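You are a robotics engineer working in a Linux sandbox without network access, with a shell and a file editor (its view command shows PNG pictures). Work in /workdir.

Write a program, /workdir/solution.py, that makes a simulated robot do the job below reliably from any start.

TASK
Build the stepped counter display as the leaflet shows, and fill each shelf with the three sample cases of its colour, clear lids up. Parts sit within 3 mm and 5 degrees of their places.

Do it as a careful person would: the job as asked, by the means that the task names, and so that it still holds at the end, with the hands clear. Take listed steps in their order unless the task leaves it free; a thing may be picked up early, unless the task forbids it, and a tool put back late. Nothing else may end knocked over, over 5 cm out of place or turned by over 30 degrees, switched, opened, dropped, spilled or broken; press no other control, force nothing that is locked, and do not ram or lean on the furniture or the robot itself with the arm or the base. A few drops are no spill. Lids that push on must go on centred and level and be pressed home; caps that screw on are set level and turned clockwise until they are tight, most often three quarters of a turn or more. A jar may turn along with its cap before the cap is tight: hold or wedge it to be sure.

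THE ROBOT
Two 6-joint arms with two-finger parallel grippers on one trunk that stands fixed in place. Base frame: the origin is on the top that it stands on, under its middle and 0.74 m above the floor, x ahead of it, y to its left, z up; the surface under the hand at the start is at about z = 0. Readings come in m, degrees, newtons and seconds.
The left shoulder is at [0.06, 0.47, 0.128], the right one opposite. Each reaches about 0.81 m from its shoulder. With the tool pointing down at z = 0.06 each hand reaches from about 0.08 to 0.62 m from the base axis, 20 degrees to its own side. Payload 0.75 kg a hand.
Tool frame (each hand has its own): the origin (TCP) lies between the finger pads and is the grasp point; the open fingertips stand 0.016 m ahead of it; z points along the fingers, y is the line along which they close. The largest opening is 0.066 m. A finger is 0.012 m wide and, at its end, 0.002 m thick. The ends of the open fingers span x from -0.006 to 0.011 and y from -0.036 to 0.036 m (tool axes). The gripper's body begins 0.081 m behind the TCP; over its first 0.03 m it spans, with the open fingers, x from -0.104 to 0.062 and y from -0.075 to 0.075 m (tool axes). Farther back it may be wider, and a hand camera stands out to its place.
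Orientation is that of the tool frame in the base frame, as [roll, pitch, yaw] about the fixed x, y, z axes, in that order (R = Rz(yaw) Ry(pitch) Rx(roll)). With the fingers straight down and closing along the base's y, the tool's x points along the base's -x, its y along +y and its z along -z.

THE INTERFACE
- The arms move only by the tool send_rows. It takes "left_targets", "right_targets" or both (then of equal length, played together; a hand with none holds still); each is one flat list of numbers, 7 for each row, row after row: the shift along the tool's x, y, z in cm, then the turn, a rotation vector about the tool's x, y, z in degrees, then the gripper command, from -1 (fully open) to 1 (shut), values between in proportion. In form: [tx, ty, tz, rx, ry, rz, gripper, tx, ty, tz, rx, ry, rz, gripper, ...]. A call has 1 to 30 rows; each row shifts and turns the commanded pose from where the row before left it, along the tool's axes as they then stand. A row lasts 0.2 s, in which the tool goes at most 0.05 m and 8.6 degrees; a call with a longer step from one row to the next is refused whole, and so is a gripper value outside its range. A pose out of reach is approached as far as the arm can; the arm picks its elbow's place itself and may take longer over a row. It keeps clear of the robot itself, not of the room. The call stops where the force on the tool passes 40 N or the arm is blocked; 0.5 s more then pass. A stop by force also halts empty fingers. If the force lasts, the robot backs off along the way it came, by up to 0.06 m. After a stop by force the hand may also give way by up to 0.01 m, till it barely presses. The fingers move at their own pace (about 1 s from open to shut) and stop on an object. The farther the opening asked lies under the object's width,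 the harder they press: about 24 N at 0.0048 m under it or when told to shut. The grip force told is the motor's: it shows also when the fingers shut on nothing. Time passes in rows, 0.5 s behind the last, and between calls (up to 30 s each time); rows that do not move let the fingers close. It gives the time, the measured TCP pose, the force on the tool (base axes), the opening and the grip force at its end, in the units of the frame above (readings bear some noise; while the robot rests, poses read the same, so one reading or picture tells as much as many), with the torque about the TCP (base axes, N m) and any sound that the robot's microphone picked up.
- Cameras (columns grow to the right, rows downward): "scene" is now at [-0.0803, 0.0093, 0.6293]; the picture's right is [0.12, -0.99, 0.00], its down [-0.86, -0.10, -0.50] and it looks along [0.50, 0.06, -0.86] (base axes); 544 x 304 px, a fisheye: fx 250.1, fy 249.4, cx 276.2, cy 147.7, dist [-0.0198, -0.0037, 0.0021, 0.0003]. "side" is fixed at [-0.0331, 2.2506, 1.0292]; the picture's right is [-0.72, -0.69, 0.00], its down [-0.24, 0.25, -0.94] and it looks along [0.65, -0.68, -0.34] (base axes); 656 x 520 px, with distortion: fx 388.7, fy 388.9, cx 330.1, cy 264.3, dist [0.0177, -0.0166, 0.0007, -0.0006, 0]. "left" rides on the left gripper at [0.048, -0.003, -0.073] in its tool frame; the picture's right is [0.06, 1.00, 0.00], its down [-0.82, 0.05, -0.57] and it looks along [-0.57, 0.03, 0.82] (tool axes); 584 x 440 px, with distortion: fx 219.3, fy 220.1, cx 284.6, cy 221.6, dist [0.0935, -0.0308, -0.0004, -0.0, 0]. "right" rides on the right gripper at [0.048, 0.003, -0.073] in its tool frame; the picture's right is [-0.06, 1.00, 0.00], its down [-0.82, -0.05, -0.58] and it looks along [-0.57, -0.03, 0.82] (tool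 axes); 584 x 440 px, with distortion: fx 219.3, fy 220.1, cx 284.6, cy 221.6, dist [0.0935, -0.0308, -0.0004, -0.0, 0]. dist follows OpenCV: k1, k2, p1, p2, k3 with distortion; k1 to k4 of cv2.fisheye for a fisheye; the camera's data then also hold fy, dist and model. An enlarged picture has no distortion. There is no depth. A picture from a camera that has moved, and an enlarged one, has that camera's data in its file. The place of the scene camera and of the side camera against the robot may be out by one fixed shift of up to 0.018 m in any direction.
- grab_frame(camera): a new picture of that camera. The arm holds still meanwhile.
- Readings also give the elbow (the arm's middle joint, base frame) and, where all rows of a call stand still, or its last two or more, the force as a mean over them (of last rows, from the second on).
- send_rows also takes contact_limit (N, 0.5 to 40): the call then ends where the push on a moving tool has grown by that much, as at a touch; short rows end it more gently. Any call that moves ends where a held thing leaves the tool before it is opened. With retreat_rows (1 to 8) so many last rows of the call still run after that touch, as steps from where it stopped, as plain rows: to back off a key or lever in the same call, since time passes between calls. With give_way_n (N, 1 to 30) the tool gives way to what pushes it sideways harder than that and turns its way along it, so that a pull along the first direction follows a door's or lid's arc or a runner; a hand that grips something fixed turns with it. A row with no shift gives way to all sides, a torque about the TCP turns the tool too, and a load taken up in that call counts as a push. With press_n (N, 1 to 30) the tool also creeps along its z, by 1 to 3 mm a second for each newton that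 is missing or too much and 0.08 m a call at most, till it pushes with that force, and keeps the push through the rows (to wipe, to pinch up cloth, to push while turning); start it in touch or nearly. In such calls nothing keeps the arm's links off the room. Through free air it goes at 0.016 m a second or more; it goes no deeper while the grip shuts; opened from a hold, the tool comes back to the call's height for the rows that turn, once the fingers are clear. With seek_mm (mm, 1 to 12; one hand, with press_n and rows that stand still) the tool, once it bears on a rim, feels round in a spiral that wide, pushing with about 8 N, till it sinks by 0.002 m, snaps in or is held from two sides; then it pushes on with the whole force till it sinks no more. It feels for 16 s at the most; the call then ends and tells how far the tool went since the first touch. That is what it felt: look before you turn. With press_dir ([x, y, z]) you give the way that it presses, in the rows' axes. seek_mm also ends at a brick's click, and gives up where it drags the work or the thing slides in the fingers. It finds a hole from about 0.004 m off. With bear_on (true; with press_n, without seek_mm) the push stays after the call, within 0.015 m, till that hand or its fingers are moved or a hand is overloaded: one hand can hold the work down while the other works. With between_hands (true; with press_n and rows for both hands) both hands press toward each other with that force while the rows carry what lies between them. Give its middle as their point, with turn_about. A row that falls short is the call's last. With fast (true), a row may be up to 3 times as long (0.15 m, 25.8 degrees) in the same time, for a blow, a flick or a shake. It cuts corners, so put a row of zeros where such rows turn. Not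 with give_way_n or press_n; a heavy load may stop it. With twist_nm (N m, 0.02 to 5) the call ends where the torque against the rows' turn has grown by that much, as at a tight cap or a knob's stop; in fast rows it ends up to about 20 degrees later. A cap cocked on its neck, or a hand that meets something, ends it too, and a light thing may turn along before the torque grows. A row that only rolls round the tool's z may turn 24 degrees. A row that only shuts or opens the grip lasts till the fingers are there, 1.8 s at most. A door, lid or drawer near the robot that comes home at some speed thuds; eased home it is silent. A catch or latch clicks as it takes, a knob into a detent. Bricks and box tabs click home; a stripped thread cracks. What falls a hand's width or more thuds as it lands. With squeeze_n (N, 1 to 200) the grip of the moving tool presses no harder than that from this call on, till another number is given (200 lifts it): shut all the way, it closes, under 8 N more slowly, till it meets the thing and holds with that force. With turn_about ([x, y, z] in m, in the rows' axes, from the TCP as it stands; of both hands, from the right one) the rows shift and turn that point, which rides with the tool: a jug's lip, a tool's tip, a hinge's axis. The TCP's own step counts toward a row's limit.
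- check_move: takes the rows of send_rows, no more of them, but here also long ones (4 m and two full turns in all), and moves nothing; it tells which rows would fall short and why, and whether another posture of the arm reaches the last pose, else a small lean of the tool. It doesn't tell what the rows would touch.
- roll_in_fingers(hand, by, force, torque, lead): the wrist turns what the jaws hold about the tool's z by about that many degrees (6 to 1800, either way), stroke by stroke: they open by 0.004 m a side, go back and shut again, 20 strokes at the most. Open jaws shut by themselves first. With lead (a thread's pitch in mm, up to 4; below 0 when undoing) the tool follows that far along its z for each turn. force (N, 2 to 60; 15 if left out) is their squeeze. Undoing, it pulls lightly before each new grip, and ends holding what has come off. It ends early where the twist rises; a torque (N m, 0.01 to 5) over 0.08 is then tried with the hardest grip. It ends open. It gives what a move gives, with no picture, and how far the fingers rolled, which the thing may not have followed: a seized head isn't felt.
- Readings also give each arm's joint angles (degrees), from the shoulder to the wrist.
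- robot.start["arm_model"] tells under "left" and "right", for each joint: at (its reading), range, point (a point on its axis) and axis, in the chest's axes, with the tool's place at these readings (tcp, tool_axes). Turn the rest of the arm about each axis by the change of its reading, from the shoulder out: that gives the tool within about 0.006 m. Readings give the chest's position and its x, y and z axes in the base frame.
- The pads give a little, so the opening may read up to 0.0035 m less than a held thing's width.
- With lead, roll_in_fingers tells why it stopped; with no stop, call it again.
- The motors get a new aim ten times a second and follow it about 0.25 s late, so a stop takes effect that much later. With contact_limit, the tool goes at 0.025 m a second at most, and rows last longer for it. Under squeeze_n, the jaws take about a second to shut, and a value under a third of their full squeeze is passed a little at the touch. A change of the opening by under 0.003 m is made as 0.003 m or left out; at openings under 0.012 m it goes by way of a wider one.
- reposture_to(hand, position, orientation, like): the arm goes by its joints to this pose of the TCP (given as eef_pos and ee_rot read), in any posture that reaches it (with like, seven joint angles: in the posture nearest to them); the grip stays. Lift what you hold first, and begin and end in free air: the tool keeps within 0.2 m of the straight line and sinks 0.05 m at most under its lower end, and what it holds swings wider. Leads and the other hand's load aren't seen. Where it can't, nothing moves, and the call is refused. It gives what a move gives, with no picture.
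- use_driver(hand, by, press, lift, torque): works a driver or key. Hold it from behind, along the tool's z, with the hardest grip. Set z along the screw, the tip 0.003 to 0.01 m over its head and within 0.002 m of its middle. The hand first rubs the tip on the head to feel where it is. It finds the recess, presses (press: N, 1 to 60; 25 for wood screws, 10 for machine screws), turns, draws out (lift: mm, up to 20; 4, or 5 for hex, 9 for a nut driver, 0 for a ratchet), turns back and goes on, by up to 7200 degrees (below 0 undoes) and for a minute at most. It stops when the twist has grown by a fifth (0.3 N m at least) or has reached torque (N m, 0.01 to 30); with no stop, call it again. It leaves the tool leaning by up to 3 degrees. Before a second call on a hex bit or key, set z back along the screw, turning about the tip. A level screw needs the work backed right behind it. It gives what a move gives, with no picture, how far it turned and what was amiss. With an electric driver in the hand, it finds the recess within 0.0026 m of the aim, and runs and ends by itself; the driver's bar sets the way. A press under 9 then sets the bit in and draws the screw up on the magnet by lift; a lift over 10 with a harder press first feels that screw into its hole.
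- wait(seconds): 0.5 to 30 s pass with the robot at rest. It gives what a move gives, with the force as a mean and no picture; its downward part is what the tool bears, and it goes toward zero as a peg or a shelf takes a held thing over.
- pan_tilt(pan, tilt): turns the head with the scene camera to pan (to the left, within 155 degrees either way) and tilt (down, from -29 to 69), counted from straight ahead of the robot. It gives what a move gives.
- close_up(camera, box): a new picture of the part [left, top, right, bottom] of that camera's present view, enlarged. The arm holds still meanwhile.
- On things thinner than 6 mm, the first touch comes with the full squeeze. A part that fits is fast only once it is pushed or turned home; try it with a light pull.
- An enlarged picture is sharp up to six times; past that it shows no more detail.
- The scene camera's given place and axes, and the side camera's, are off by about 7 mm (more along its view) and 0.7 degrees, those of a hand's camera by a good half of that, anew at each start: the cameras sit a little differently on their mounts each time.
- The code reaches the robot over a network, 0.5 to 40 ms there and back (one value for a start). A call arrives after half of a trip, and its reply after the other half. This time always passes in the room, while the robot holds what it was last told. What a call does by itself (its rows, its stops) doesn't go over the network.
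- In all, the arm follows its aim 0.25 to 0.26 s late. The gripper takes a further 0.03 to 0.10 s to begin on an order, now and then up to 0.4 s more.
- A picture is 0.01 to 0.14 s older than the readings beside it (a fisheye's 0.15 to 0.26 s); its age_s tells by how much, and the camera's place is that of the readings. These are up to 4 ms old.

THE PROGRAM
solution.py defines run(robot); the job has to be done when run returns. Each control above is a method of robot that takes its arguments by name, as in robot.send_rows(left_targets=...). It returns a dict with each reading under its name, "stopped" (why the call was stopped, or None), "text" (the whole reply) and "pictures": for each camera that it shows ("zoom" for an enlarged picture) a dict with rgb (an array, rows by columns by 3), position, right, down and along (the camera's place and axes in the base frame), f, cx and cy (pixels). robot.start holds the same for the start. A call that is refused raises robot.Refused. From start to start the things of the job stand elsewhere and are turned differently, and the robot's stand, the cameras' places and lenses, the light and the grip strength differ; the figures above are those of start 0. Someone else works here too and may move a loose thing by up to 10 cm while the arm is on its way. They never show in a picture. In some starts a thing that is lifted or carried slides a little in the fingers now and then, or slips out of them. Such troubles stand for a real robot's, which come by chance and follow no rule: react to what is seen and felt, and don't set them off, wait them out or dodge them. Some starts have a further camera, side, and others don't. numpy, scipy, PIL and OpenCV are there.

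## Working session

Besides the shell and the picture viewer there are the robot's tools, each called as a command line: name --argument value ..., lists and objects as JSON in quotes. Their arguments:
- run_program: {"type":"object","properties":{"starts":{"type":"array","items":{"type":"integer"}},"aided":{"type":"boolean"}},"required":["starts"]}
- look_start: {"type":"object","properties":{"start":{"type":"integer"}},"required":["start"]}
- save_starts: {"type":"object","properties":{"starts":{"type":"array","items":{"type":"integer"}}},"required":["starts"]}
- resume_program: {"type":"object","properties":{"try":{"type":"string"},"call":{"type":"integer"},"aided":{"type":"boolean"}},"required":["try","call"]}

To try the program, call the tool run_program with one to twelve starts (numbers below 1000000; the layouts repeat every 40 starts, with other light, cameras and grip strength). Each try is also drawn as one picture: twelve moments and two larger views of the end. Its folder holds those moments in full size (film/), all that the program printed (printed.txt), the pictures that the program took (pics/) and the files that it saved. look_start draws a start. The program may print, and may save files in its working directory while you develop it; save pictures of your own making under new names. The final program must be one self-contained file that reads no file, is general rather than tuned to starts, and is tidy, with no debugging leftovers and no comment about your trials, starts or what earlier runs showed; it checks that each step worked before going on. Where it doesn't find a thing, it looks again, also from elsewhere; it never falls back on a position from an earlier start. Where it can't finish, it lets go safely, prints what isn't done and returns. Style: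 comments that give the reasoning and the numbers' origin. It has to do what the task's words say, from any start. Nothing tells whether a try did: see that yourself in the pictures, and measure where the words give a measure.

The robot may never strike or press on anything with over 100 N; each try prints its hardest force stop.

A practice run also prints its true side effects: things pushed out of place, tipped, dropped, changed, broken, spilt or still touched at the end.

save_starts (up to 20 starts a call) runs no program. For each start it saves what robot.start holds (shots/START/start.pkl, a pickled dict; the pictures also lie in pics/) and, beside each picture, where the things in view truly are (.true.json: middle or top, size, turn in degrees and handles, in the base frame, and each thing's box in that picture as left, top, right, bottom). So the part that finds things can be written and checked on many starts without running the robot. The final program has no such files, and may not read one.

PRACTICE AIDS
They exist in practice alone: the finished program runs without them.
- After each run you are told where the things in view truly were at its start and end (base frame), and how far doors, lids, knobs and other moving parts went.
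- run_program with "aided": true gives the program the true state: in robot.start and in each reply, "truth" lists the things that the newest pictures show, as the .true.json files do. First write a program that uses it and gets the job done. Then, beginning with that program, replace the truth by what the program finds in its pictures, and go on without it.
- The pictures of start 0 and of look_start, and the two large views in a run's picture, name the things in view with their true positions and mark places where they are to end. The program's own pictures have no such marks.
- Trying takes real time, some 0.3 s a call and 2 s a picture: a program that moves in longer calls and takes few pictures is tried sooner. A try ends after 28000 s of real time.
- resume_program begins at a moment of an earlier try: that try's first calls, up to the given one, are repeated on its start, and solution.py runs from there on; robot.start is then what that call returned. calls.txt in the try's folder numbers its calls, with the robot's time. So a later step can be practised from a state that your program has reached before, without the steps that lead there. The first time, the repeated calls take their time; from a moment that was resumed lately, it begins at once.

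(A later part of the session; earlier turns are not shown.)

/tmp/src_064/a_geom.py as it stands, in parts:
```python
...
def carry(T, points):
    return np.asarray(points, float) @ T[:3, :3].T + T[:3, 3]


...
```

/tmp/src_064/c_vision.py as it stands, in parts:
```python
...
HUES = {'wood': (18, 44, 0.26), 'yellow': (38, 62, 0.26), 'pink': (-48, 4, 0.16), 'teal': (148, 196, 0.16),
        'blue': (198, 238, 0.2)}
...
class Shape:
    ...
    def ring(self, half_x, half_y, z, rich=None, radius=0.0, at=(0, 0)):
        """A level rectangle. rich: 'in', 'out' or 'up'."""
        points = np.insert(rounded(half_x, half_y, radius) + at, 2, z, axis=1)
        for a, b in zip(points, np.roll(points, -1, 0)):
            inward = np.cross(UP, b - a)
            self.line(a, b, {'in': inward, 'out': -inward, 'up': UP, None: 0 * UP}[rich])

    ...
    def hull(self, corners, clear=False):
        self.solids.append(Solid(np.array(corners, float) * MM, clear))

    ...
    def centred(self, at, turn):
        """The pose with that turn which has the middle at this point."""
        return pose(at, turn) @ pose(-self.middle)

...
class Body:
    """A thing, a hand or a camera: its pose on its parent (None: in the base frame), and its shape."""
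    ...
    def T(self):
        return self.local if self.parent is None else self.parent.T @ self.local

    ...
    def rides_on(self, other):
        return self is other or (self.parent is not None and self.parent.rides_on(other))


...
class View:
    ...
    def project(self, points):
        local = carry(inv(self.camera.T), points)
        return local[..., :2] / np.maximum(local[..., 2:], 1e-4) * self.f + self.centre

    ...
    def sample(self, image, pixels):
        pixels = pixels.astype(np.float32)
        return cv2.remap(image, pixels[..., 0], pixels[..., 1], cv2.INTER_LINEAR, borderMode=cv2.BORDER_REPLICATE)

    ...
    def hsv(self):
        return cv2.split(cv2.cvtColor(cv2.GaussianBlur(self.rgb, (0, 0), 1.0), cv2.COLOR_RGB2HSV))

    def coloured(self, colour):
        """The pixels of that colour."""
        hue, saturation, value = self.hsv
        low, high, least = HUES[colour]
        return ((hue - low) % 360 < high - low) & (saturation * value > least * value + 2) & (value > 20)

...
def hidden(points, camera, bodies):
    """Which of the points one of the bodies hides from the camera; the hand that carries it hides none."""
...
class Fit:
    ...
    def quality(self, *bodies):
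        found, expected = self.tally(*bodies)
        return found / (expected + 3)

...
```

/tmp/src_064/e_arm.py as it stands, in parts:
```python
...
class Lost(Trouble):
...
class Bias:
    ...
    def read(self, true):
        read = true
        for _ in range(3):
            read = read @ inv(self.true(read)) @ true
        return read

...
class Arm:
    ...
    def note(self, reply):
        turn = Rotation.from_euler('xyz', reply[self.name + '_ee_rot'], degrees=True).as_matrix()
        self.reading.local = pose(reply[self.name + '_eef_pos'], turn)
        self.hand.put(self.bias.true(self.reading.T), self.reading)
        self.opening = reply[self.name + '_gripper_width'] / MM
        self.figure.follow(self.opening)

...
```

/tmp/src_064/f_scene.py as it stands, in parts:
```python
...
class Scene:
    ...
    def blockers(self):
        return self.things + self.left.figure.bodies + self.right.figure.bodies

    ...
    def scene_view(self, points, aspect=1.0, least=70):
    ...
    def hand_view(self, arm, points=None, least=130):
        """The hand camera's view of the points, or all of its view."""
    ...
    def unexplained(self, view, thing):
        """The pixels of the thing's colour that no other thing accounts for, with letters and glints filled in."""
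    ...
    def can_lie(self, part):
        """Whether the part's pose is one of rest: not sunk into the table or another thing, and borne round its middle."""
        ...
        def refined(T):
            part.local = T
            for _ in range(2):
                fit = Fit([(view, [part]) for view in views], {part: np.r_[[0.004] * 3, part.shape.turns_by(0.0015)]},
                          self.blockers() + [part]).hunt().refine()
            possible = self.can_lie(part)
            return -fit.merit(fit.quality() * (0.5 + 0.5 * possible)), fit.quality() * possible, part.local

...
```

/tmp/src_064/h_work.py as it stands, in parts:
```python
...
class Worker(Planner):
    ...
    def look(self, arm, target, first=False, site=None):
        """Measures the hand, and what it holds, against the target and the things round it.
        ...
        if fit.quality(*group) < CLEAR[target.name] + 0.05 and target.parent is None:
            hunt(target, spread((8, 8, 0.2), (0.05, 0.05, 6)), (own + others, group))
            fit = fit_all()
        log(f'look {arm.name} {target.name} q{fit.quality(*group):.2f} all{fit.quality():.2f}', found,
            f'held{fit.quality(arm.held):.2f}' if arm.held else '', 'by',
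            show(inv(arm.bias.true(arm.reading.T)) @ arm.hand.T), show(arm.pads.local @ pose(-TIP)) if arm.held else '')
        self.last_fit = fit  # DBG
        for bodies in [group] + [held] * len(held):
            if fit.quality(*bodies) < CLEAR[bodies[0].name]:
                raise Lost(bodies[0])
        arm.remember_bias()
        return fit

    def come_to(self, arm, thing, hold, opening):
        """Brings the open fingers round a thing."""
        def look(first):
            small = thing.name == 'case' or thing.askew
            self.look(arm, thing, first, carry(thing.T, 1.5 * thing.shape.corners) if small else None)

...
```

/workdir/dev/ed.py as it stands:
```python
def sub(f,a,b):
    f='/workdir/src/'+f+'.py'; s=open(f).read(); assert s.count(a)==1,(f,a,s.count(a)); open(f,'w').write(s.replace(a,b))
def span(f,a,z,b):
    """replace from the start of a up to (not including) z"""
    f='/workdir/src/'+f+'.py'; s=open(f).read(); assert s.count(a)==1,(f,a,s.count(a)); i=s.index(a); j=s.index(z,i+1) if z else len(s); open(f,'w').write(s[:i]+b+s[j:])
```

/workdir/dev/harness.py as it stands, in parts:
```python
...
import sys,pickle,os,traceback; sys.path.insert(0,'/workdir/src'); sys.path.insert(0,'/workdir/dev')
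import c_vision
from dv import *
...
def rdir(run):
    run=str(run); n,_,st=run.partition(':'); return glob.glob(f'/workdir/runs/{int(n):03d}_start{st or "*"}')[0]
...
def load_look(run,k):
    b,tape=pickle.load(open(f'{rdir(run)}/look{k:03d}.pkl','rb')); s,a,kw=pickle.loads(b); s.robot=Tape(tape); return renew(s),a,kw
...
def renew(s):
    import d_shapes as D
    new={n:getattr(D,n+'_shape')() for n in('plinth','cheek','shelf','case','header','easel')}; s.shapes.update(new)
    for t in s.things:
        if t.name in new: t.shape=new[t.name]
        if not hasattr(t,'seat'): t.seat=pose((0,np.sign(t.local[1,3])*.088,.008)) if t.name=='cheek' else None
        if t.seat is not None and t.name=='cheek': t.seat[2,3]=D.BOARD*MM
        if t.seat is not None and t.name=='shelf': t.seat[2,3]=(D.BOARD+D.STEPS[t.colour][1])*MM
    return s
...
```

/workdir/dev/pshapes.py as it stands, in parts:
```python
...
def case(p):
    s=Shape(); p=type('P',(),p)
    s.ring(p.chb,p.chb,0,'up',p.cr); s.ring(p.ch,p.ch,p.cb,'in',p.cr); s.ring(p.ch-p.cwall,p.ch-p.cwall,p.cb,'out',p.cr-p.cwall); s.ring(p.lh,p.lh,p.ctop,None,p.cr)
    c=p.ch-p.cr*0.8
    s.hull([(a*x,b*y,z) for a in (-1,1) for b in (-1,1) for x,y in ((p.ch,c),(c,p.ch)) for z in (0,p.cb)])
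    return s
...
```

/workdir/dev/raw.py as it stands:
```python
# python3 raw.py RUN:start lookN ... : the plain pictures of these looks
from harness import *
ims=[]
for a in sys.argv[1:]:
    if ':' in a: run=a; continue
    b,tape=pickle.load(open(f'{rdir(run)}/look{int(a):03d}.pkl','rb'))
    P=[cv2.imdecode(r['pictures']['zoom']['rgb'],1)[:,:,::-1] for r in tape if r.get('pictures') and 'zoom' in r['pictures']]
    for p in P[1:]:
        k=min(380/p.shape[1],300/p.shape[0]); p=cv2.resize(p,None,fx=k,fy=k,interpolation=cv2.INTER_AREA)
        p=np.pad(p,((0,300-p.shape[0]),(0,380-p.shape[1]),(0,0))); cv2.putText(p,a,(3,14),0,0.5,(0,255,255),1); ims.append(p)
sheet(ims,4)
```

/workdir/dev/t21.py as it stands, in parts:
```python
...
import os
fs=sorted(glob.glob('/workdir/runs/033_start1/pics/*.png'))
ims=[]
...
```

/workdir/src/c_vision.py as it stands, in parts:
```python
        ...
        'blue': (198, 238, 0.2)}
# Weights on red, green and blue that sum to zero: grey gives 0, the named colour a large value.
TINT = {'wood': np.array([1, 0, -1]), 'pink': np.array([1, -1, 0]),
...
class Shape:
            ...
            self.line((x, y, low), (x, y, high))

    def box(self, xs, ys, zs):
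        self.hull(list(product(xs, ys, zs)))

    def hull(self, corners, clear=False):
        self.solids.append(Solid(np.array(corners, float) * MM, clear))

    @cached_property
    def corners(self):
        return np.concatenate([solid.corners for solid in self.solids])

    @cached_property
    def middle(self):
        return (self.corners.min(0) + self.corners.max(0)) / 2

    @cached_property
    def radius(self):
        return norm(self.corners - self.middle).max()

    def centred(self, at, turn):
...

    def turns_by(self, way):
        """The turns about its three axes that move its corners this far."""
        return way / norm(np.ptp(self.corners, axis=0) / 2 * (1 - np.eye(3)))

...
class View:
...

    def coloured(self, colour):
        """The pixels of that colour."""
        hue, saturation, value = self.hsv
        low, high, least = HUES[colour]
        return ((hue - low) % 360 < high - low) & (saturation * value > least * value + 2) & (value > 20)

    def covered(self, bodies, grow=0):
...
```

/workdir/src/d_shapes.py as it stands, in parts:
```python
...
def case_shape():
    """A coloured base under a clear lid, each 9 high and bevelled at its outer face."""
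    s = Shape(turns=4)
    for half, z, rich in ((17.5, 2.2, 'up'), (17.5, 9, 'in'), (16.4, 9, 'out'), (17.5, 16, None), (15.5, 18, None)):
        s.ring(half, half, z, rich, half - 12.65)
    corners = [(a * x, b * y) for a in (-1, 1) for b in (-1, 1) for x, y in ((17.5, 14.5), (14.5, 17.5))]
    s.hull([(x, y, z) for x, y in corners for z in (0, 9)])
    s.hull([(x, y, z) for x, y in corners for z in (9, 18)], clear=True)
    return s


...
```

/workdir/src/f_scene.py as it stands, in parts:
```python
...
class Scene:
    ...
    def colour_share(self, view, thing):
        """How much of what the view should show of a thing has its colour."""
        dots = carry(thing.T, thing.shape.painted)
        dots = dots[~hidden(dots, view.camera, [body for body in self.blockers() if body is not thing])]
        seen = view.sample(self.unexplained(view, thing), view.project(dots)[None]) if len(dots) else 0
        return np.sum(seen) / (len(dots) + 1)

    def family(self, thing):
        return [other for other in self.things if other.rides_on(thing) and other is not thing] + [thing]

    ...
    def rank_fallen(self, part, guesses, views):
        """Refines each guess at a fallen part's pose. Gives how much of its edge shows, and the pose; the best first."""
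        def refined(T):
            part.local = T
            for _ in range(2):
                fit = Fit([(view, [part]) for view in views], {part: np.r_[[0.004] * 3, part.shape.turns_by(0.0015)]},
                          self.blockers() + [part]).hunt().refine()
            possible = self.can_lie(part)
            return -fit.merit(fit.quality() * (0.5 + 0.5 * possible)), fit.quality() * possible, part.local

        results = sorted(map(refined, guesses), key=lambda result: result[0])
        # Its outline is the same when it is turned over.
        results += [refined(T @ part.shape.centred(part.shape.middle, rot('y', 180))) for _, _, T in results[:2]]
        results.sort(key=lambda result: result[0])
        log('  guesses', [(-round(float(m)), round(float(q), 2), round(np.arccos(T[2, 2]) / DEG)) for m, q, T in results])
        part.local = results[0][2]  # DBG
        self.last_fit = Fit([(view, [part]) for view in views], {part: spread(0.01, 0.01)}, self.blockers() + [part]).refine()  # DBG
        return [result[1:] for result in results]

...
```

View /workdir/dev/v/t.png

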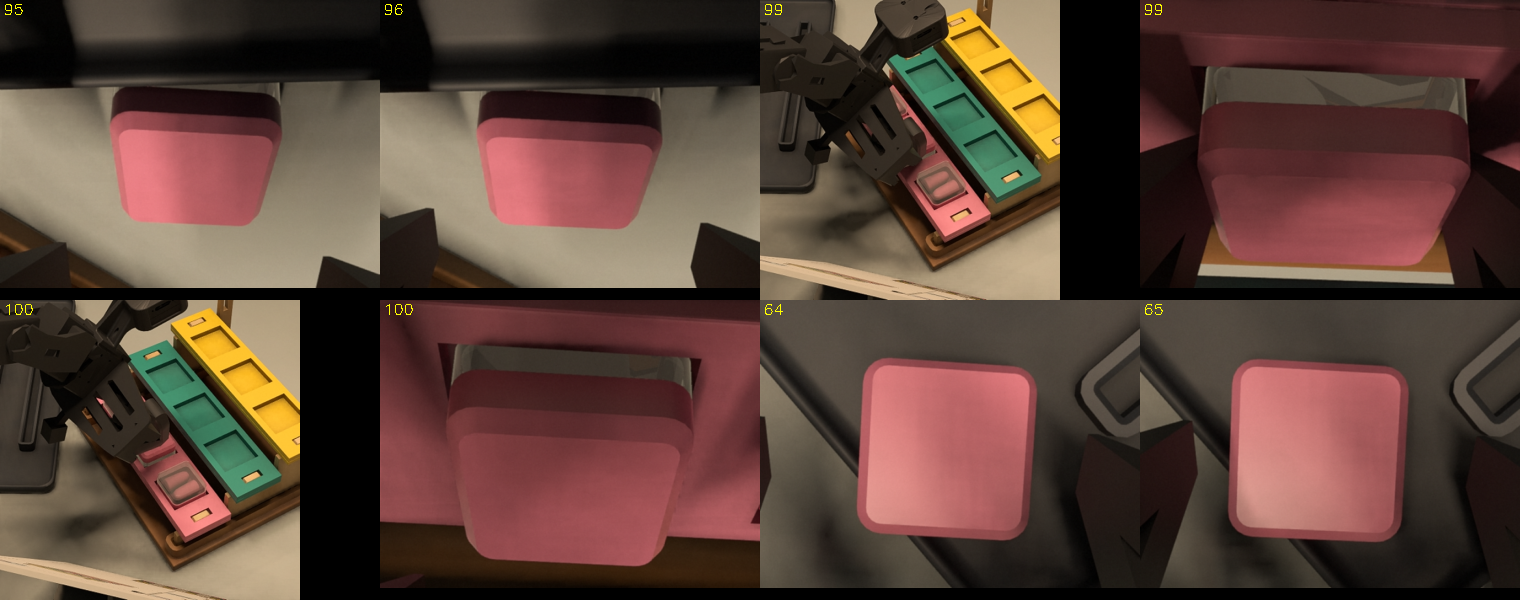

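```bash
cd /workdir/dev; grep -B1 -E "^look left case" ../runs/066_start63/log.txt | grep -E "ov|look" | paste - - | awk '{print $2,$9}' | tr '\n' ';'; python3 raw.py 66:61 91 92 | true; cp v/t.png v/t1.png; ls ../runs | grep -E "^05[0-8]" | tr '\n' ' '
```

```text
50 q0.51;51 q0.49;53 q0.66;54 q0.65;55 q0.63;59 q0.62;60 q0.68;61 q0.67;64 q0.67;65 q0.68;67 q0.47;68 q0.38;72 q0.47;73 q0.74;74 q0.74;82 q0.76;83 q0.74;85 q0.55;86 q0.58;90 q0.64;91 q0.70;92 q0.71;94 q0.68;95 q0.68;99 q0.64;100 q0.77;101 q0.56;103 q0.58;104 q0.53;105 q0.34;107 q0.47;108 q0.47;110 q0.69;111 q0.71;113 q0.53;114 q0.52;118 q0.56;119 q0.76;120 q0.77;122 q0.62;123 q0.56;127 q0.60;128 q0.76;129 q0.73;131 q0.41;132 q0.45;134 q0.43;135 q0.43;142 q0.46;143 q0.44;148 q0.45;149 q0.41;153 q0.44;154 q0.45;159 q0.44;160 q0.44;164 q0.45;050_start17 051_start17 052_start40 052_start41 052_start42 052_start43 053_start17 054_start17 055_start44 055_start45 055_start46 055_start47 055_start48 055_start49 055_start50 055_start51 055_start52 055_start53 055_start54 055_start56 056_start44 056_start51 056_start55 056_start57 056_start58 056_start59 056_start6 056_start80 057_start51 057_start80 057_start81 057_start82 057_start83 057_start84 057_start86 057_start93 058_start51 058_start80 058_start81 058_start82 058_start83 058_start84 058_start86 058_start93 
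```

```bash
cd /workdir/dev; python3 raw.py 66:63 50 59 90 104 105 131 132 135 142 148 159 164 67 68 | true; grep -n -E "pkl match|fallen case|FILL case|PLACED case|RESCUE|TROUBLE|SLIP|look left case|look right case" ../runs/066_start63/log.txt | cut -c1-150 | sed -n 18,140p | grep -v "^.*look" | cut -c1-130
```

```text
552:PLACED case pink [ 13.6 -11.8   6.4] 7.0
585:PLACED case pink [-0.4  0.4  0.1] 0.3
587:FILL case pink [0.0, -54.0, 4.0] left 0.92 [451.4, 369.8, 4.0, 0.0, 0.0, 11.9] [-0.0, -4.5, 23.5, 127.3, 127.3, -0.0]
603:SLIP case 21 24
604:TROUBLE the left arm stopped: forced: the held thing left the tool
623:  pkl match 697
624:fallen case 0.52 [-19.9, -15.5, -3.9, -3.9, 4.1, 90.2] [363.2, -6.0, 37.2, -4.3, 2.6, 121.0]
626:FILL case pink [0.0, -54.0, 4.0] right 0.57 [363.1, -5.8, 37.1, -4.2, 2.6, 120.9] [-1.2, 0.0, 29.3, 0.0, 160.0, -0.0]
629:PLACED case pink [-0.5  0.7  0.6] 0.1
631:FILL case pink [0.0, 0.0, 4.0] left 0.92 [581.7, 244.4, 4.0, 0.0, 0.0, 83.4] [-4.5, 0.0, 23.5, -180.0, 0.0, 0.0]
649:SLIP case 15 19
650:TROUBLE the left arm stopped: forced: the held thing left the tool
668:  pkl match 745
669:fallen case 0.56 [1.7, 5.6, 6.4, 2.3, 1.0, 71.1] [392.1, 87.8, 0.4, -0.4, -3.4, -167.8]
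671:FILL case pink [0.0, 0.0, 4.0] left 0.92 [392.3, 87.7, 0.1, -0.4, -3.3, -167.9] [-0.0, -4.5, 23.5, 127.3, 127.3, -0.0]
707:PLACED case pink [-0.1 -0.4 -0.2] 0.7
709:FILL case teal [0.0, 54.0, 4.0] left 0.87 [617.3, 368.8, 4.0, 0.0, 0.0, 2.2] [-0.0, -0.2, 25.4, 119.3, 119.3, -15.7]
725:SLIP case 23 27
726:TROUBLE the left arm stopped: forced: the held thing left the tool
743:  pkl match 837
744:fallen case 0.53 [39.7, 8.2, 1.0, 0.2, -0.2, -2.2] [430.6, -3.0, 64.2, 0.6, -0.1, 28.6]
746:FILL case teal [0.0, 54.0, 4.0] right 0.85 [430.8, -3.2, 63.9, 0.6, -0.1, 28.6] [-1.2, 0.0, 25.8, 0.0, 160.0, -0.0]
779:PLACED case teal [0.7 0.4 0.2] 0.3
781:FILL case teal [0.0, -54.0, 4.0] left 0.85 [558.4, 303.6, 4.0, 0.0, -0.0, 48.1] [1.2, -0.0, 25.8, -177.3, 0.0, 31.3]
800:SLIP case 14 22
801:TROUBLE the left arm stopped: forced: the held thing left the tool
817:  pkl match 927
818:fallen case 0.55 [0.2, 7.1, 4.0, -27.3, -23.2, 78.7] [543.1, 186.4, 12.0, -0.1, 50.9, -172.1]
820:FILL case teal [0.0, -54.0, 4.0] left 0.81 [543.1, 186.4, 12.0, -0.1, 50.9, -172.1] [-0.0, -4.1, 26.1, -110.4, 110.4, 29.6]
854:PLACED case teal [0.6 0.1 0.4] 0.5
856:FILL case teal [0.0, 0.0, 4.0] left 0.87 [467.1, 304.9, 4.0, 0.0, 0.0, 41.8] [-0.2, 0.0, 25.4, -178.5, 0.0, 23.5]
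873:SLIP case 20 23
874:TROUBLE the left arm stopped: forced: the held thing left the tool
889:  pkl match 1016
890:fallen case 0.67 [10.3, -7.8, 0.8, 0.4, -0.6, -125.2] [374.3, 141.3, 1.2, 0.6, 0.0, -4.7]
892:FILL case teal [0.0, 0.0, 4.0] left 0.87 [374.3, 141.3, 1.2, 0.6, 0.0, -4.7] [-0.2, 0.0, 25.4, -178.5, 0.0, 23.5]
926:PLACED case teal [ 0.6 -0.7  0.5] 0.5
928:FILL case yellow [0.0, 54.0, 4.0] left 0.81 [542.8, 370.3, 4.0, 0.0, 0.0, -2.6] [0.0, 4.1, 26.1, 110.4, 110.4, -29.6]
945:SLIP case 24 30
946:TROUBLE the left arm stopped: forced: the held thing left the tool
960:  pkl match 1099
961:fallen case 0.58 [10.0, -33.4, 36.3, -79.6, -95.0, -101.9] [535.1, 147.0, 44.3, -53.7, -102.6, -87.5]
963:FILL case yellow [0.0, 54.0, 4.0] left 0.44 [535.1, 147.0, 44.3, -53.7, -102.6, -87.5] [8.1, -0.0, 25.5, -166.3, 0.0, 68.9]
970:TROUBLE the left arm stopped: stopped in row 4 (left hand): the force on the tool passed its limit at 43 N (the readings are f
981:FILL case yellow [0.0, 54.0, 4.0] left 0 [531.4, 154.4, 42.6, -71.5, -107.0, -66.6] False
983:RESCUE left [12.6, 0.0, 11.1, -0.0, -120.0, -0.0] 35 [541.9, 271.4, 4.0, 0.0, 0.0, 89.0] 40
986:TROUBLE the case is not where it was
1000:  pkl match 1151
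1001:fallen case 0.65 [11.9, 2.9, 11.9, -102.4, 39.5, 102.7] [503.1, 188.2, 19.9, 78.7, 62.5, -79.0]
1003:FILL case yellow [0.0, 54.0, 4.0] left 0 [503.1, 188.2, 19.9, 78.7, 62.5, -79.0] False
1005:RESCUE left [-12.8, 0.0, 7.8, 142.8, -0.0, 109.6] 35 [541.8, 271.4, 4.0, 0.0, 0.0, -91.1] 40
1025:TROUBLE the yellow case had to be laid down anew
1039:  pkl match 1203
1040:fallen case 0.65 [4.6, -8.6, 22.4, -172.7, 0.0, -1.3] [541.0, 280.7, 24.4, -122.8, 125.1, -8.9]
1042:FILL case yellow [0.0, 54.0, 4.0] left 0 [541.0, 280.7, 24.4, -122.8, 125.1, -8.9] False
1044:RESCUE left [-5.3, 0.0, -2.7, 68.9, -0.0, 166.3] 35 [542.0, 271.0, 4.0, 0.0, 0.0, -91.0] 90
1063:TROUBLE the yellow case had to be laid down anew
1077:  pkl match 1256
1078:fallen case 0.48 [-8.2, 11.3, 19.8, 103.2, 33.7, -110.6] [539.4, 271.3, 21.8, 67.2, 66.5, -72.7]
1080:FILL case yellow [0.0, 54.0, 4.0] left 0.4 [539.4, 271.3, 21.8, 67.2, 66.5, -72.7] [-8.1, 0.0, 25.5, 0.0, 135.0, -0.0]
1114:PLACED case yellow [-0.7 -0.6  0.2] 0.5
1116:FILL case yellow [0.0, -54.0, 4.0] left 0.79 [441.6, 247.3, 4.0, 0.0, 0.0, 95.4] [5.5, -0.0, 26.1, -171.7, 0.0, 54.1]
1133:SLIP case 16 23
1134:TROUBLE the left arm stopped: forced: the held thing left the tool
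1147:  pkl match 1349
1148:fallen case 0.56 [-0.4, 14.2, 23.2, 6.6, 89.4, -6.8] [634.6, 28.8, 17.2, -79.6, 61.4, 80.1]
1150:FILL case yellow [0.0, -54.0, 4.0] left 0.29 [634.6, 28.8, 17.2, -79.6, 61.4, 80.1] [-8.1, 0.0, 25.5, 0.0, 135.0, -0.0]
1187:PLACED case yellow [ 0.1 -0.4  0.2] 0.3
1189:FILL case yellow [0.0, 0.0, 4.0] left 0.81 [617.3, 309.0, 4.0, 0.0, 0.0, -2.0] [0.0, 4.1, 26.1, 110.4, 110.4, -29.6]
1206:SLIP case 20 29
1207:TROUBLE the left arm stopped: forced: the held thing left the tool
1219:  pkl match 1444
1220:fallen case 0.5 [-15.1, -8.5, 14.3, -74.6, 61.8, 79.2] [541.3, 81.0, 13.9, -90.8, 48.0, 96.2]
1222:FILL case yellow [0.0, 0.0, 4.0] left 0 [541.3, 81.0, 13.9, -90.8, 48.0, 96.2] False
1224:RESCUE left [-17.6, 0.0, 9.1, 142.8, -0.0, 109.6] 35 [542.1, 271.5, 4.0, -0.0, -0.0, -91.2] 40
```

View /workdir/dev/v/t.png

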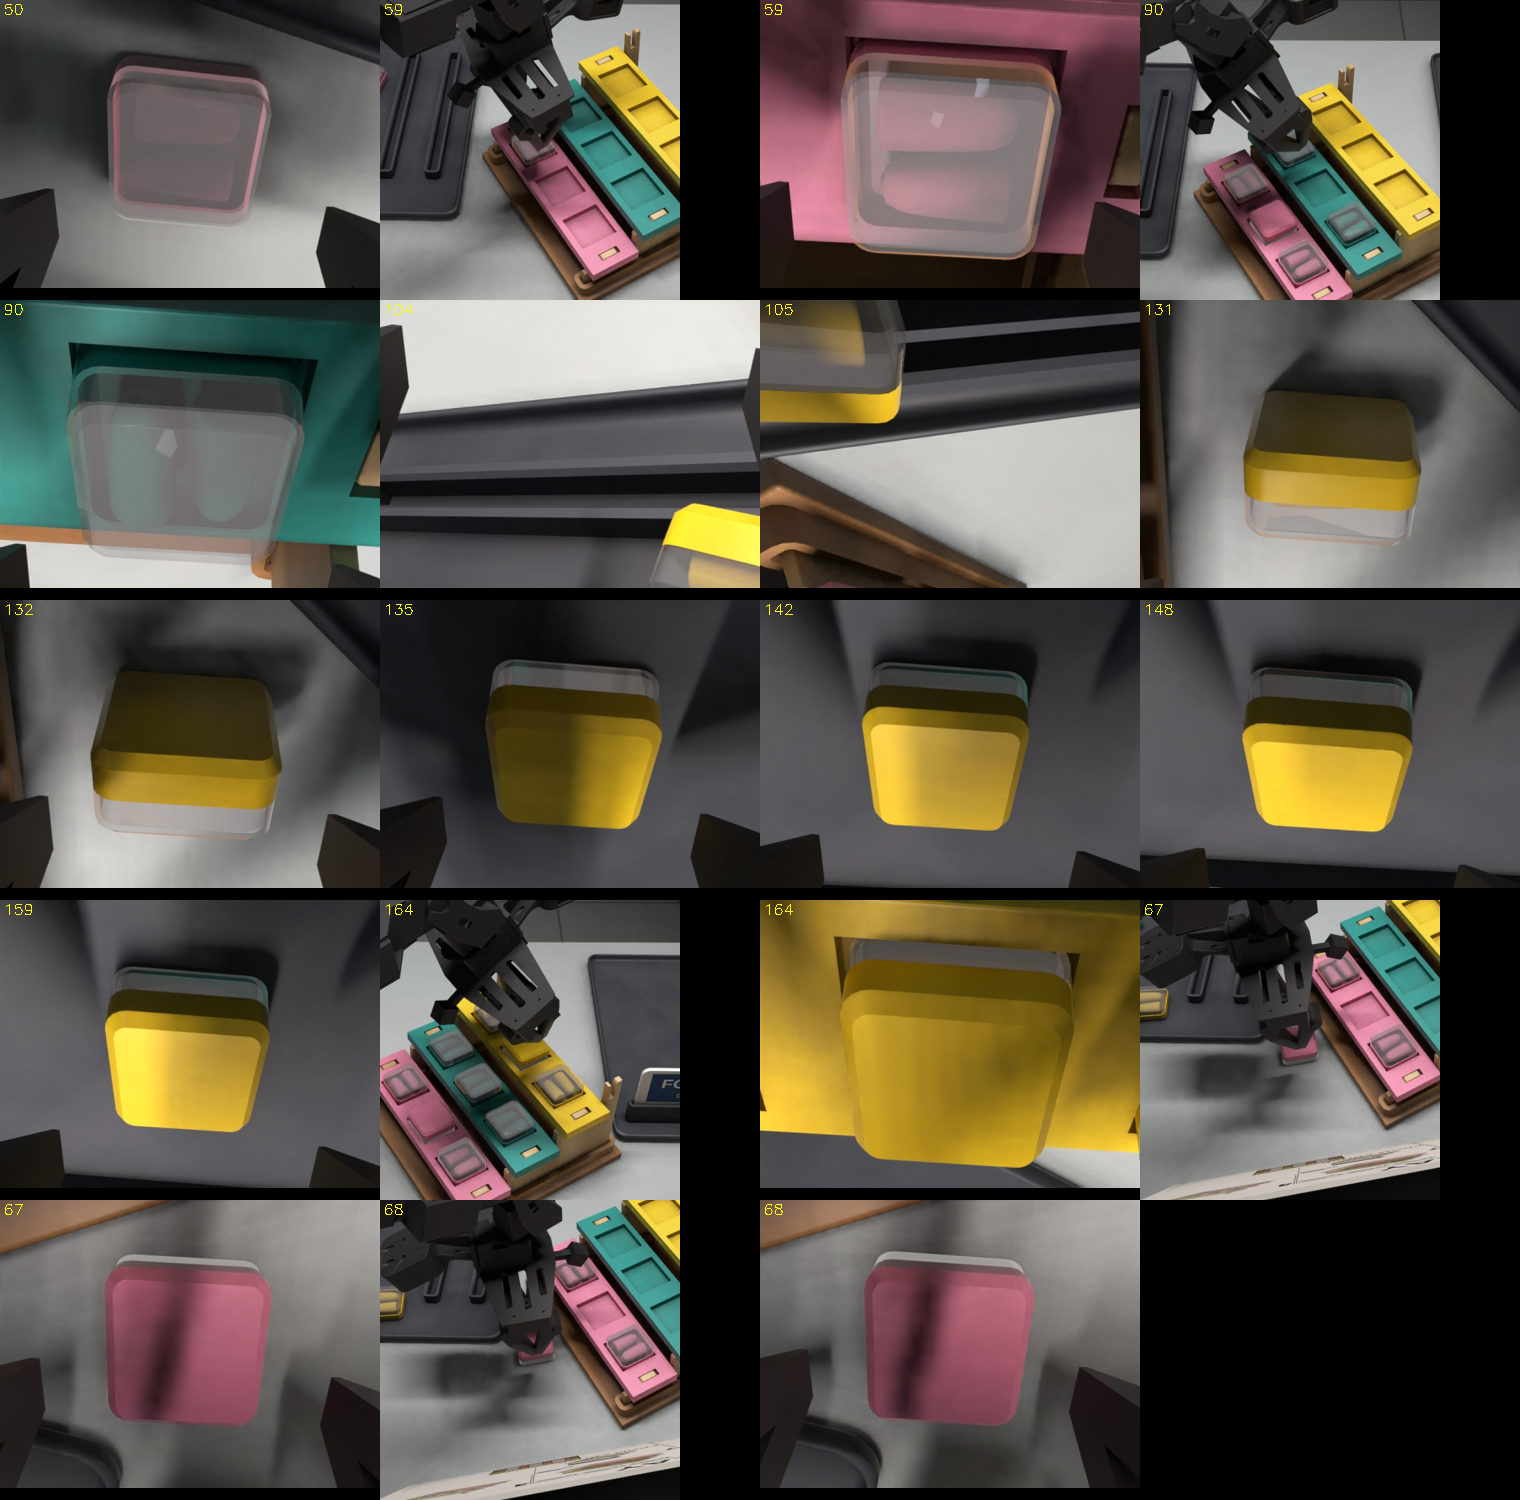

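```bash
cd /workdir/dev; cat > sat.py <<'E'
# saturation on the base and on the lid of cases in stored looks (no refit; only the second looks)
from harness import *
import collections,h_work,re
from h_work import *
D=collections.defaultdict(list)
class Stop(Exception): pass
for d in sorted(glob.glob('/workdir/runs/05[578]_start*')):
    run=d.split('/')[-1].replace('_start',':'); L=open(d+'/log.txt').read()
    for k in re.findall(r'ov (\d+) after call \d+\nlook \w+ case',L):
        s,a,kw=load_look(run,int(k)); arm,case=a[:2]
        if a[2] or case.parent is not None and int(k)%2: continue
        arm.note(s.robot.wait()); views=[s.hand_view(arm)]
        if case.rides_on(s.plinth): views.append(s.scene_view(a[3],least=90))
        views.append(s.hand_view(arm,a[3]))
        lid=Body('lid',case.shape,case.T@case.shape.centred(case.shape.middle,rot('y',180))); others=[b for b in s.blockers() if b is not case]
        for v in views[1:]:
            out=[]
            for half,other in((case,lid),(lid,case)):
                dots=carry(half.T,half.shape.painted); dots=dots[~hidden(dots,v.camera,others+[other])]
                if len(dots)<10: out.append([np.nan]*3); continue
                sat=v.sample(v.hsv[1],v.project(dots)[None]).ravel(); out.append(np.percentile(sat,(25,50,75)))
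            D[case.colour,v is views[-1],case.parent is not None].append(np.ravel(out))
for k in sorted(D):
    A=np.array(D[k]); print(k,len(A),'base median',np.nanpercentile(A[:,1],(5,25,50,95)),'lid median',np.nanpercentile(A[:,4],(5,50,95,100)),'lid 75%',np.nanpercentile(A[:,5],(50,95,100)))
for d,ks in(('66:61',(95,96,100,64)),('66:63',(68,132,135,142,164))):
    for k in ks:
        s,a,kw=load_look(d,k); arm,case=a[:2]; arm.note(s.robot.wait()); views=[s.hand_view(arm)]
        if case.rides_on(s.plinth): views.append(s.scene_view(a[3],least=90))
        v=s.hand_view(arm,a[3]); m=v.coloured(case.colour); print(d,k,case.colour,np.percentile(v.hsv[1][m],(10,50,90)))
E
time python3 sat.py 2>&1 | grep -v Warn
```

```text
('pink', False, True) 46 base median [0.45 0.5  0.55 0.62] lid median [0.08 0.12 0.16 0.47] lid 75% [0.17 0.21 0.49]
('pink', True, False) 61 base median [0.39 0.46 0.52 0.59] lid median [0.07 0.09 0.17 0.5 ] lid 75% [0.14 0.23 0.53]
('pink', True, True) 46 base median [0.19 0.58 0.62 0.7 ] lid median [0.08 0.12 0.17 0.44] lid 75% [0.17 0.21 0.47]
('teal', False, True) 41 base median [0.62 0.69 0.74 0.78] lid median [0.03 0.06 0.09 0.1 ] lid 75% [0.09 0.15 0.15]
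('teal', True, False) 60 base median [0.37 0.6  0.73 0.8 ] lid median [0.03 0.05 0.08 0.09] lid 75% [0.1  0.15 0.16]
('teal', True, True) 41 base median [0.55 0.73 0.85 0.91] lid median [0.03 0.04 0.06 0.08] lid 75% [0.08 0.11 0.13]
('yellow', False, True) 39 base median [0.82 0.87 0.91 0.95] lid median [0.17 0.28 0.36 0.61] lid 75% [0.35 0.48 0.74]
('yellow', True, False) 60 base median [0.66 0.82 0.85 0.91] lid median [0.14 0.29 0.34 0.37] lid 75% [0.39 0.45 0.48]
('yellow', True, True) 39 base median [0.81 0.98 0.99 0.99] lid median [0.21 0.28 0.34 0.37] lid 75% [0.36 0.41 0.43]
66:61 95 pink [0.41 0.44 0.54]
66:61 96 pink [0.41 0.45 0.53]
66:61 100 pink [0.44 0.46 0.49]
66:61 64 pink [0.28 0.4  0.43]
66:63 68 pink [0.31 0.45 0.47]
66:63 132 yellow [0.6  0.75 0.85]
66:63 135 yellow [0.77 0.82 0.91]
66:63 142 yellow [0.65 0.73 0.85]
66:63 164 yellow [0.7  0.79 0.87]
real	0m59.346s
user	0m36.113s
sys	0m1.393s
```

```bash
cd /workdir/dev; sed -e "s/D\[case.colour,v is views\[-1\],case.parent is not None\].append(np.ravel(out))/(out[1][1]>{'pink':0.25,'teal':0.25,'yellow':0.45}[case.colour]) and print(run,k,case.colour,v is views[-1],np.ravel(out))/" -e '/^for k in sorted(D)/,$d' -e 's/ and int(k)%2//' sat.py > sat2.py; time python3 sat2.py 2>&1 | grep -v Warn
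```

```text
055:51 56 pink True [0.04 0.06 0.08 0.45 0.5  0.53]
real	0m28.332s
user	0m25.915s
sys	0m0.549s
```

```bash
cd /workdir/dev; cat > ends.py <<'E'
# python3 ends.py RUN : the last enlarged scene picture of each try
import cv2,numpy as np,glob,sys,re
ims=[]
for d in sorted(glob.glob('../runs/%03d_start*'%int(sys.argv[1])),key=lambda d:int(d.split('start')[1])):
    f=sorted(glob.glob(d+'/pics/*.png'),key=lambda f:int(re.findall(r'(\d+)_[a-z]+\.png',f)[0]))[-1]
    p=cv2.imread(f); k=min(380/p.shape[1],330/p.shape[0]); p=cv2.resize(p,None,fx=k,fy=k,interpolation=cv2.INTER_AREA)
    p=np.pad(p,((0,330-p.shape[0]),(0,380-p.shape[1]),(0,0))); cv2.putText(p,d.split('start')[1],(3,18),0,0.7,(0,0,255),2); ims.append(p)
while len(ims)%4: ims.append(ims[0]*0)
cv2.imwrite('v/t.png',np.vstack([np.hstack(ims[i:i+4]) for i in range(0,len(ims),4)]))
E
python3 ends.py 60
```

```text
(no output)
```

View /workdir/dev/v/t.png

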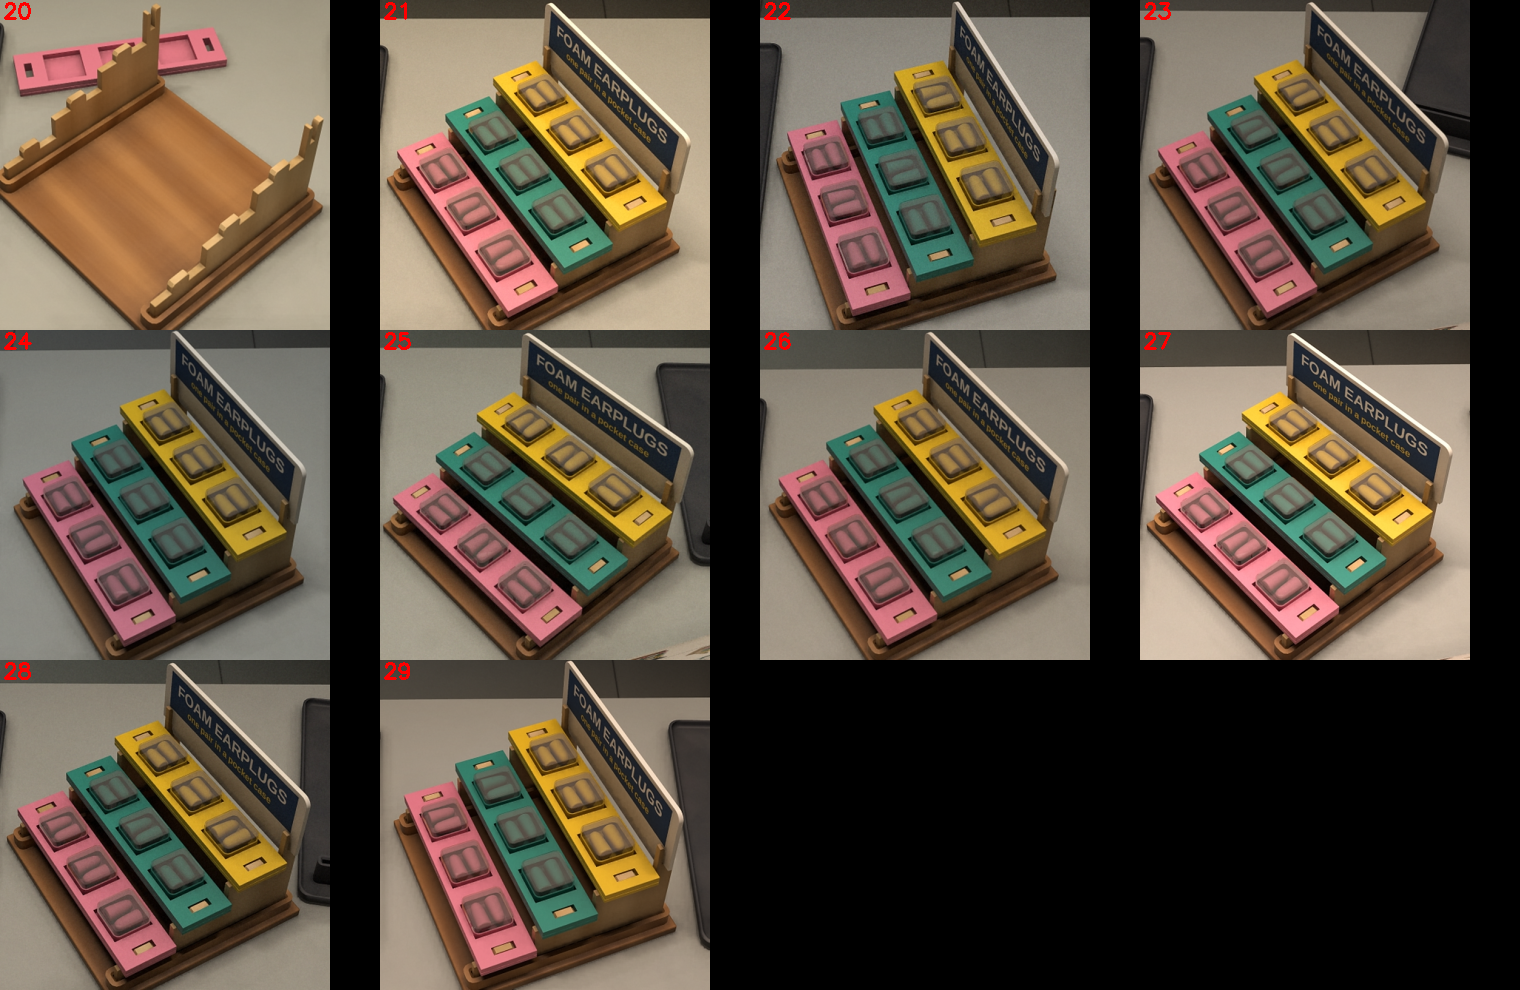

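```bash
cd /workdir/dev; cat > /tmp/e1.py <<'E'
from ed import *
sub('c_vision',"""# Weights on red, green and blue that sum""","""# A case's base is more saturated than this (0.45, 0.7 and 0.85), what shows through its lid is less (0.12, 0.05 and 0.3).
VIVID = {'pink': 0.27, 'teal': 0.3, 'yellow': 0.55}
# Weights on red, green and blue that sum""")
sub('c_vision',"""    def turns_by(self, way):""","""    @cached_property
    def turned_over(self):
        return self.centred(self.middle, rot('y', 180))

    def turns_by(self, way):""")
sub('c_vision','''    def coloured(self, colour):
        """The pixels of that colour."""
        hue, saturation, value = self.hsv
        low, high, least = HUES[colour]
        return ((hue - low) % 360 < high - low) & (saturation * value > least * value + 2) & (value > 20)
''','''    def coloured(self, colour, vivid=False):
        """The pixels of that colour."""
        hue, saturation, value = self.hsv
        low, high, least = HUES[colour]
        least = VIVID[colour] if vivid else least
        return ((hue - low) % 360 < high - low) & (saturation * value > least * value + 2) & (value > 20)

    def paint_on(self, body, mask, blockers):
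        """The mask's values where the view should show the body's colour."""
        dots = carry(body.T, body.shape.painted)
        pixels = self.project(dots[~hidden(dots, self.camera, [other for other in blockers if other is not body])])
        columns, rows = pixels.round().clip(0, self.size - 1).astype(int).T
        return mask[rows, columns]
''')
span('f_scene',"        dots = carry(thing.T, thing.shape.painted)\n        dots = dots[~hidden","    def family",'''        seen = view.paint_on(thing, self.unexplained(view, thing), self.blockers())
        return seen.sum() / (len(seen) + 1)

    def lid_merit(self, part, views):
        """Near 1 where a case's base shows the full colour and its lid does not; near 0 where they are mixed up.

        The edges can hardly tell, as the two halves have the same outline.
        """
        if part.name != 'case':
            return 1
        lid, merit = Body('lid', part.shape, part.T @ part.shape.turned_over), 1
        for half in (part, lid):
            vivid = np.concatenate([view.paint_on(half, view.coloured(part.colour, True), self.blockers() + [part, lid])
                                    for view in views])
            merit *= (np.sum(vivid == (half is part)) + 20) / (len(vivid) + 20)  # a sliver of 20 dots decides nothing
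        return merit

''')
sub('f_scene','''            possible = self.can_lie(part)
            return -fit.merit(fit.quality() * (0.5 + 0.5 * possible)), fit.quality() * possible, part.local
''','''            lid = self.lid_merit(part, views)
            possible = self.can_lie(part) and lid > 0.35
            return -fit.merit(fit.quality() * lid * (0.5 + 0.5 * possible)), fit.quality() * possible, part.local, lid
''')
sub('f_scene',"refined(T @ part.shape.centred(part.shape.middle, rot('y', 180))) for _, _, T in results[:2]]","refined(T @ part.shape.turned_over) for _, _, T, _ in results[:2]]")
sub('f_scene',"round(np.arccos(T[2, 2]) / DEG)) for m, q, T in results])","round(np.arccos(T[2, 2]) / DEG), round(float(l), 2)) for m, q, T, l in results])")
sub('f_scene',"return [result[1:] for result in results]","return [result[1:3] for result in results]")
sub('d_shapes','''    for half, z, rich in ((17.5, 2.2, 'up'), (17.5, 9, 'in'), (16.4, 9, 'out'), (17.5, 16, None), (15.5, 18, None)):
        s.ring(half, half, z, rich, half - 12.65)
''','''    for half, z, rich in ((15.5, 0, None), (17.5, 2.2, 'up'), (17.5, 9, 'in'), (16.4, 9, 'out'), (17.5, 16, None),
                          (15.5, 18, None)):
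        s.ring(half, half, z, rich, half - 12.65)
''')
sub('d_shapes','''    s.hull([(x, y, z) for x, y in corners for z in (0, 9)])
''','''    s.hull([(x * inset, y * inset, z) for x, y in corners for inset, z in ((15.5 / 17.5, 0), (1, 2.2), (1, 9))])
''')
sub('h_work','''            if fit.quality(*bodies) < CLEAR[bodies[0].name]:
                raise Lost(bodies[0])
''','''            if fit.quality(*bodies) < CLEAR[bodies[0].name]:
                raise Lost(bodies[0])
        log('  lid', round(self.lid_merit(target, own[-1:] + others), 2)) if target.name == 'case' else 0  # DBG
        if self.lid_merit(target, own[-1:] + others) < 0.2:
            raise Lost(target)
''')
E
PYTHONPATH=. python3 /tmp/e1.py; cat > lid.py <<'E'
# replays looks at cases with the present code: old and new quality, lid merit
from harness import *
import h_work,re,f_scene
from h_work import *
out=[]
for run in sys.argv[2:]:
    L=open(rdir(run)+'/log.txt').read()
    for k,q in re.findall(r'ov (\d+) after call \d+\nlook \w+ case q([\d.]+)',L)[::int(sys.argv[1])]:
        s,a,kw=load_look(run,int(k)); lines=[]; h_work.log=lambda *a:lines.append(' '.join(map(str,a)))
        try: s.look(*a,**kw); r=''
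        except Lost: r='!'
        t=' '.join(lines); q2=re.findall(r' q([\d.]+)',t)[0]; l=(re.findall(r'lid ([\d.]+)',t) or ['-'])[0]
        out.append(f'{k}{a[1].colour[0]} {q[1:]}>{q2[1:]} L{l}{r}')
    print(run,' | '.join(out),flush=True); out=[]
E
(time python3 lid.py 1 66:63) > /tmp/l1.txt 2>&1 & (time python3 lid.py 2 58:80 58:84 58:93 55:51 66:61) > /tmp/l2.txt 2>&1; wait; cat /tmp/l1.txt /tmp/l2.txt
```

```text
66:63 50p .51>.51 L0.42 | 51p .49>.49 L0.53 | 53p .66>.66 L0.79 | 54p .65>.65 L0.83 | 55p .63>.64 L0.89 | 59p .62>.62 L0.95 | 60p .68>.68 L0.67 | 61p .67>.67 L0.72 | 63p .59>.59 L0.7 | 64p .67>.67 L0.76 | 65p .68>.68 L0.78 | 67p .47>.47 L0.01! | 68p .38>.38 L0.01! | 72p .47>.47 L0.0! | 73t .74>.74 L0.83 | 74t .74>.74 L0.83 | 76t .68>.68 L0.75 | 77t .68>.68 L0.77 | 81t .67>.67 L0.71 | 82t .76>.76 L0.42 | 83t .74>.74 L0.37 | 85t .55>.57 L0.9 | 86t .58>.59 L0.96 | 90t .64>.64 L0.91 | 91t .70>.70 L0.78 | 92t .71>.71 L0.48 | 94t .68>.68 L0.31 | 95t .68>.68 L0.31 | 99t .64>.64 L0.77 | 100y .77>.77 L0.82 | 101y .56>.56 L0.85 | 103y .58>.54 L0.04! | 104y .53>.56 L0.03! | 105y .34>.31 L-! | 107y .47>.48 L0.01! | 108y .47>.50 L0.01! | 110y .69>.76 L1.0 | 111y .71>.74 L1.0 | 113y .53>.52 L1.0 | 114y .52>.54 L1.0 | 118y .56>.56 L0.91 | 119y .76>.76 L0.85 | 120y .77>.78 L0.92 | 122y .62>.65 L0.62 | 123y .56>.61 L0.68 | 127y .60>.60 L0.95 | 128y .76>.76 L0.94 | 129y .73>.73 L0.89 | 131y .41>.41 L0.06! | 132y .45>.46 L0.02! | 134y .43>.43 L0.01! | 135y .43>.43 L0.01! | 142y .46>.46 L0.01! | 143y .44>.44 L0.01! | 148y .45>.45 L0.01! | 149y .41>.41 L0.01! | 153y .44>.44 L0.01! | 154y .45>.45 L0.01! | 159y .44>.44 L0.01! | 160y .44>.44 L0.01! | 164y .45>.45 L0.01!

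real	1m30.780s
user	1m25.461s
sys	0m1.411s
58:80 43p .81>.81 L0.9 | 48p .66>.66 L0.96 | 50p .71>.71 L0.8 | 55p .67>.67 L0.97 | 60p .64>.64 L0.96 | 62t .72>.72 L0.43 | 67t .78>.78 L0.31 | 72t .68>.68 L0.87 | 74t .74>.74 L0.25 | 78t .65>.65 L0.33 | 83t .67>.67 L0.86 | 85y .77>.78 L0.82 | 92y .74>.75 L0.87 | 97y .60>.60 L0.95 | 99y .67>.70 L0.86
58:84 39p .77>.77 L0.96 | 44p .56>.56 L0.99 | 46p .65>.65 L0.89 | 51p .48>.48 L0.97 | 53p .52>.52 L0.98 | 58p .76>.76 L0.93 | 63p .58>.58 L1.0 | 65t .80>.80 L0.31 | 70t .67>.67 L0.75 | 75t .71>.71 L0.86 | 77t .69>.69 L0.56 | 82y .73>.73 L0.76 | 87y .61>.61 L0.81 | 89y .70>.71 L0.91 | 94y .73>.74 L0.86 | 99y .56>.56 L0.87
58:93 39p .69>.69 L0.94 | 44p .67>.67 L0.93 | 46p .60>.60 L1.0 | 51p .76>.76 L0.8 | 56p .64>.64 L0.97 | 58t .72>.72 L0.38 | 63t .60>.66 L0.51 | 68t .67>.67 L0.84 | 70t .73>.73 L0.32 | 75y .80>.80 L0.88 | 80y .69>.69 L0.95 | 82y .77>.78 L0.9 | 87y .76>.76 L0.88 | 92y .66>.66 L0.96
55:51 39p .74>.73 L0.95 | 44p .47>.47 L0.96 | 46p .77>.77 L0.87 | 49p .76>.76 L0.91 | 54p .62>.62 L0.93 | 56p .54>.54 L0.02! | 61t .80>.79 L0.36 | 66t .66>.66 L0.47 | 68t .80>.80 L0.35 | 73t .74>.74 L0.72 | 78t .70>.70 L0.52 | 80y .59>.58 L0.79 | 85y .76>.76 L0.98 | 90y .68>.68 L0.88 | 92y .75>.75 L0.71
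66:61 61p .65>.65 L0.73 | 64p .81>.88 L1.0 | 67p .73>.73 L1.0 | 70p .66>.67 L0.71 | 75p .51>.51 L0.71 | 77p .72>.72 L0.61 | 80p .65>.65 L0.79 | 85p .45>.45 L0.83 | 87p .39>.41 L0.98 | 92p .44>.44 L0.93 | 95p .40>.40 L0.03! | 100p .41>.41 L0.01! | 102t .74>.74 L0.26 | 105t .72>.72 L0.53 | 110t .63>.63 L0.6 | 113t .62>.57 L0.02! | 115t .65>.57 L0.03! | 117t .57>.44 L0.04!

real	2m5.308s
user	2m3.001s
sys	0m2.605s
```

```bash
cd /workdir/dev; cat > /tmp/t1.py <<'E'
from harness import *
import h_work
from h_work import *
h_work.log=lambda *a:0
for run,k in(('58:80',74),('58:84',65),('66:63',94),('66:61',102),('66:63',50)):
    s,a,kw=load_look(run,k); fit=s.look(*a,**kw); v=fit.sights[1][0]; c=a[1]
    lid=Body('lid',c.shape,c.T@c.shape.turned_over)
    for half in(c,lid):
        x=[v.paint_on(half,m,s.blockers()+[c,lid]) for m in (*v.hsv,v.coloured(c.colour,True))]
        print(run,k,len(x[0]),*[np.percentile(y,(10,50,90)) for y in x[:3]],x[3].mean().round(2))
E
PYTHONPATH=. python3 /tmp/t1.py
```

```text
Traceback (most recent call last):
  File "/tmp/t1.py", line 1, in <module>
    from harness import *
  File "/workdir/dev/harness.py", line 3, in <module>
    import c_vision
  File "/workdir/src/c_vision.py", line 1, in <module>
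    from a_geom import *
  File "/workdir/src/a_geom.py", line 5, in <module>
    import cv2
ModuleNotFoundError: No module named 'cv2'
```

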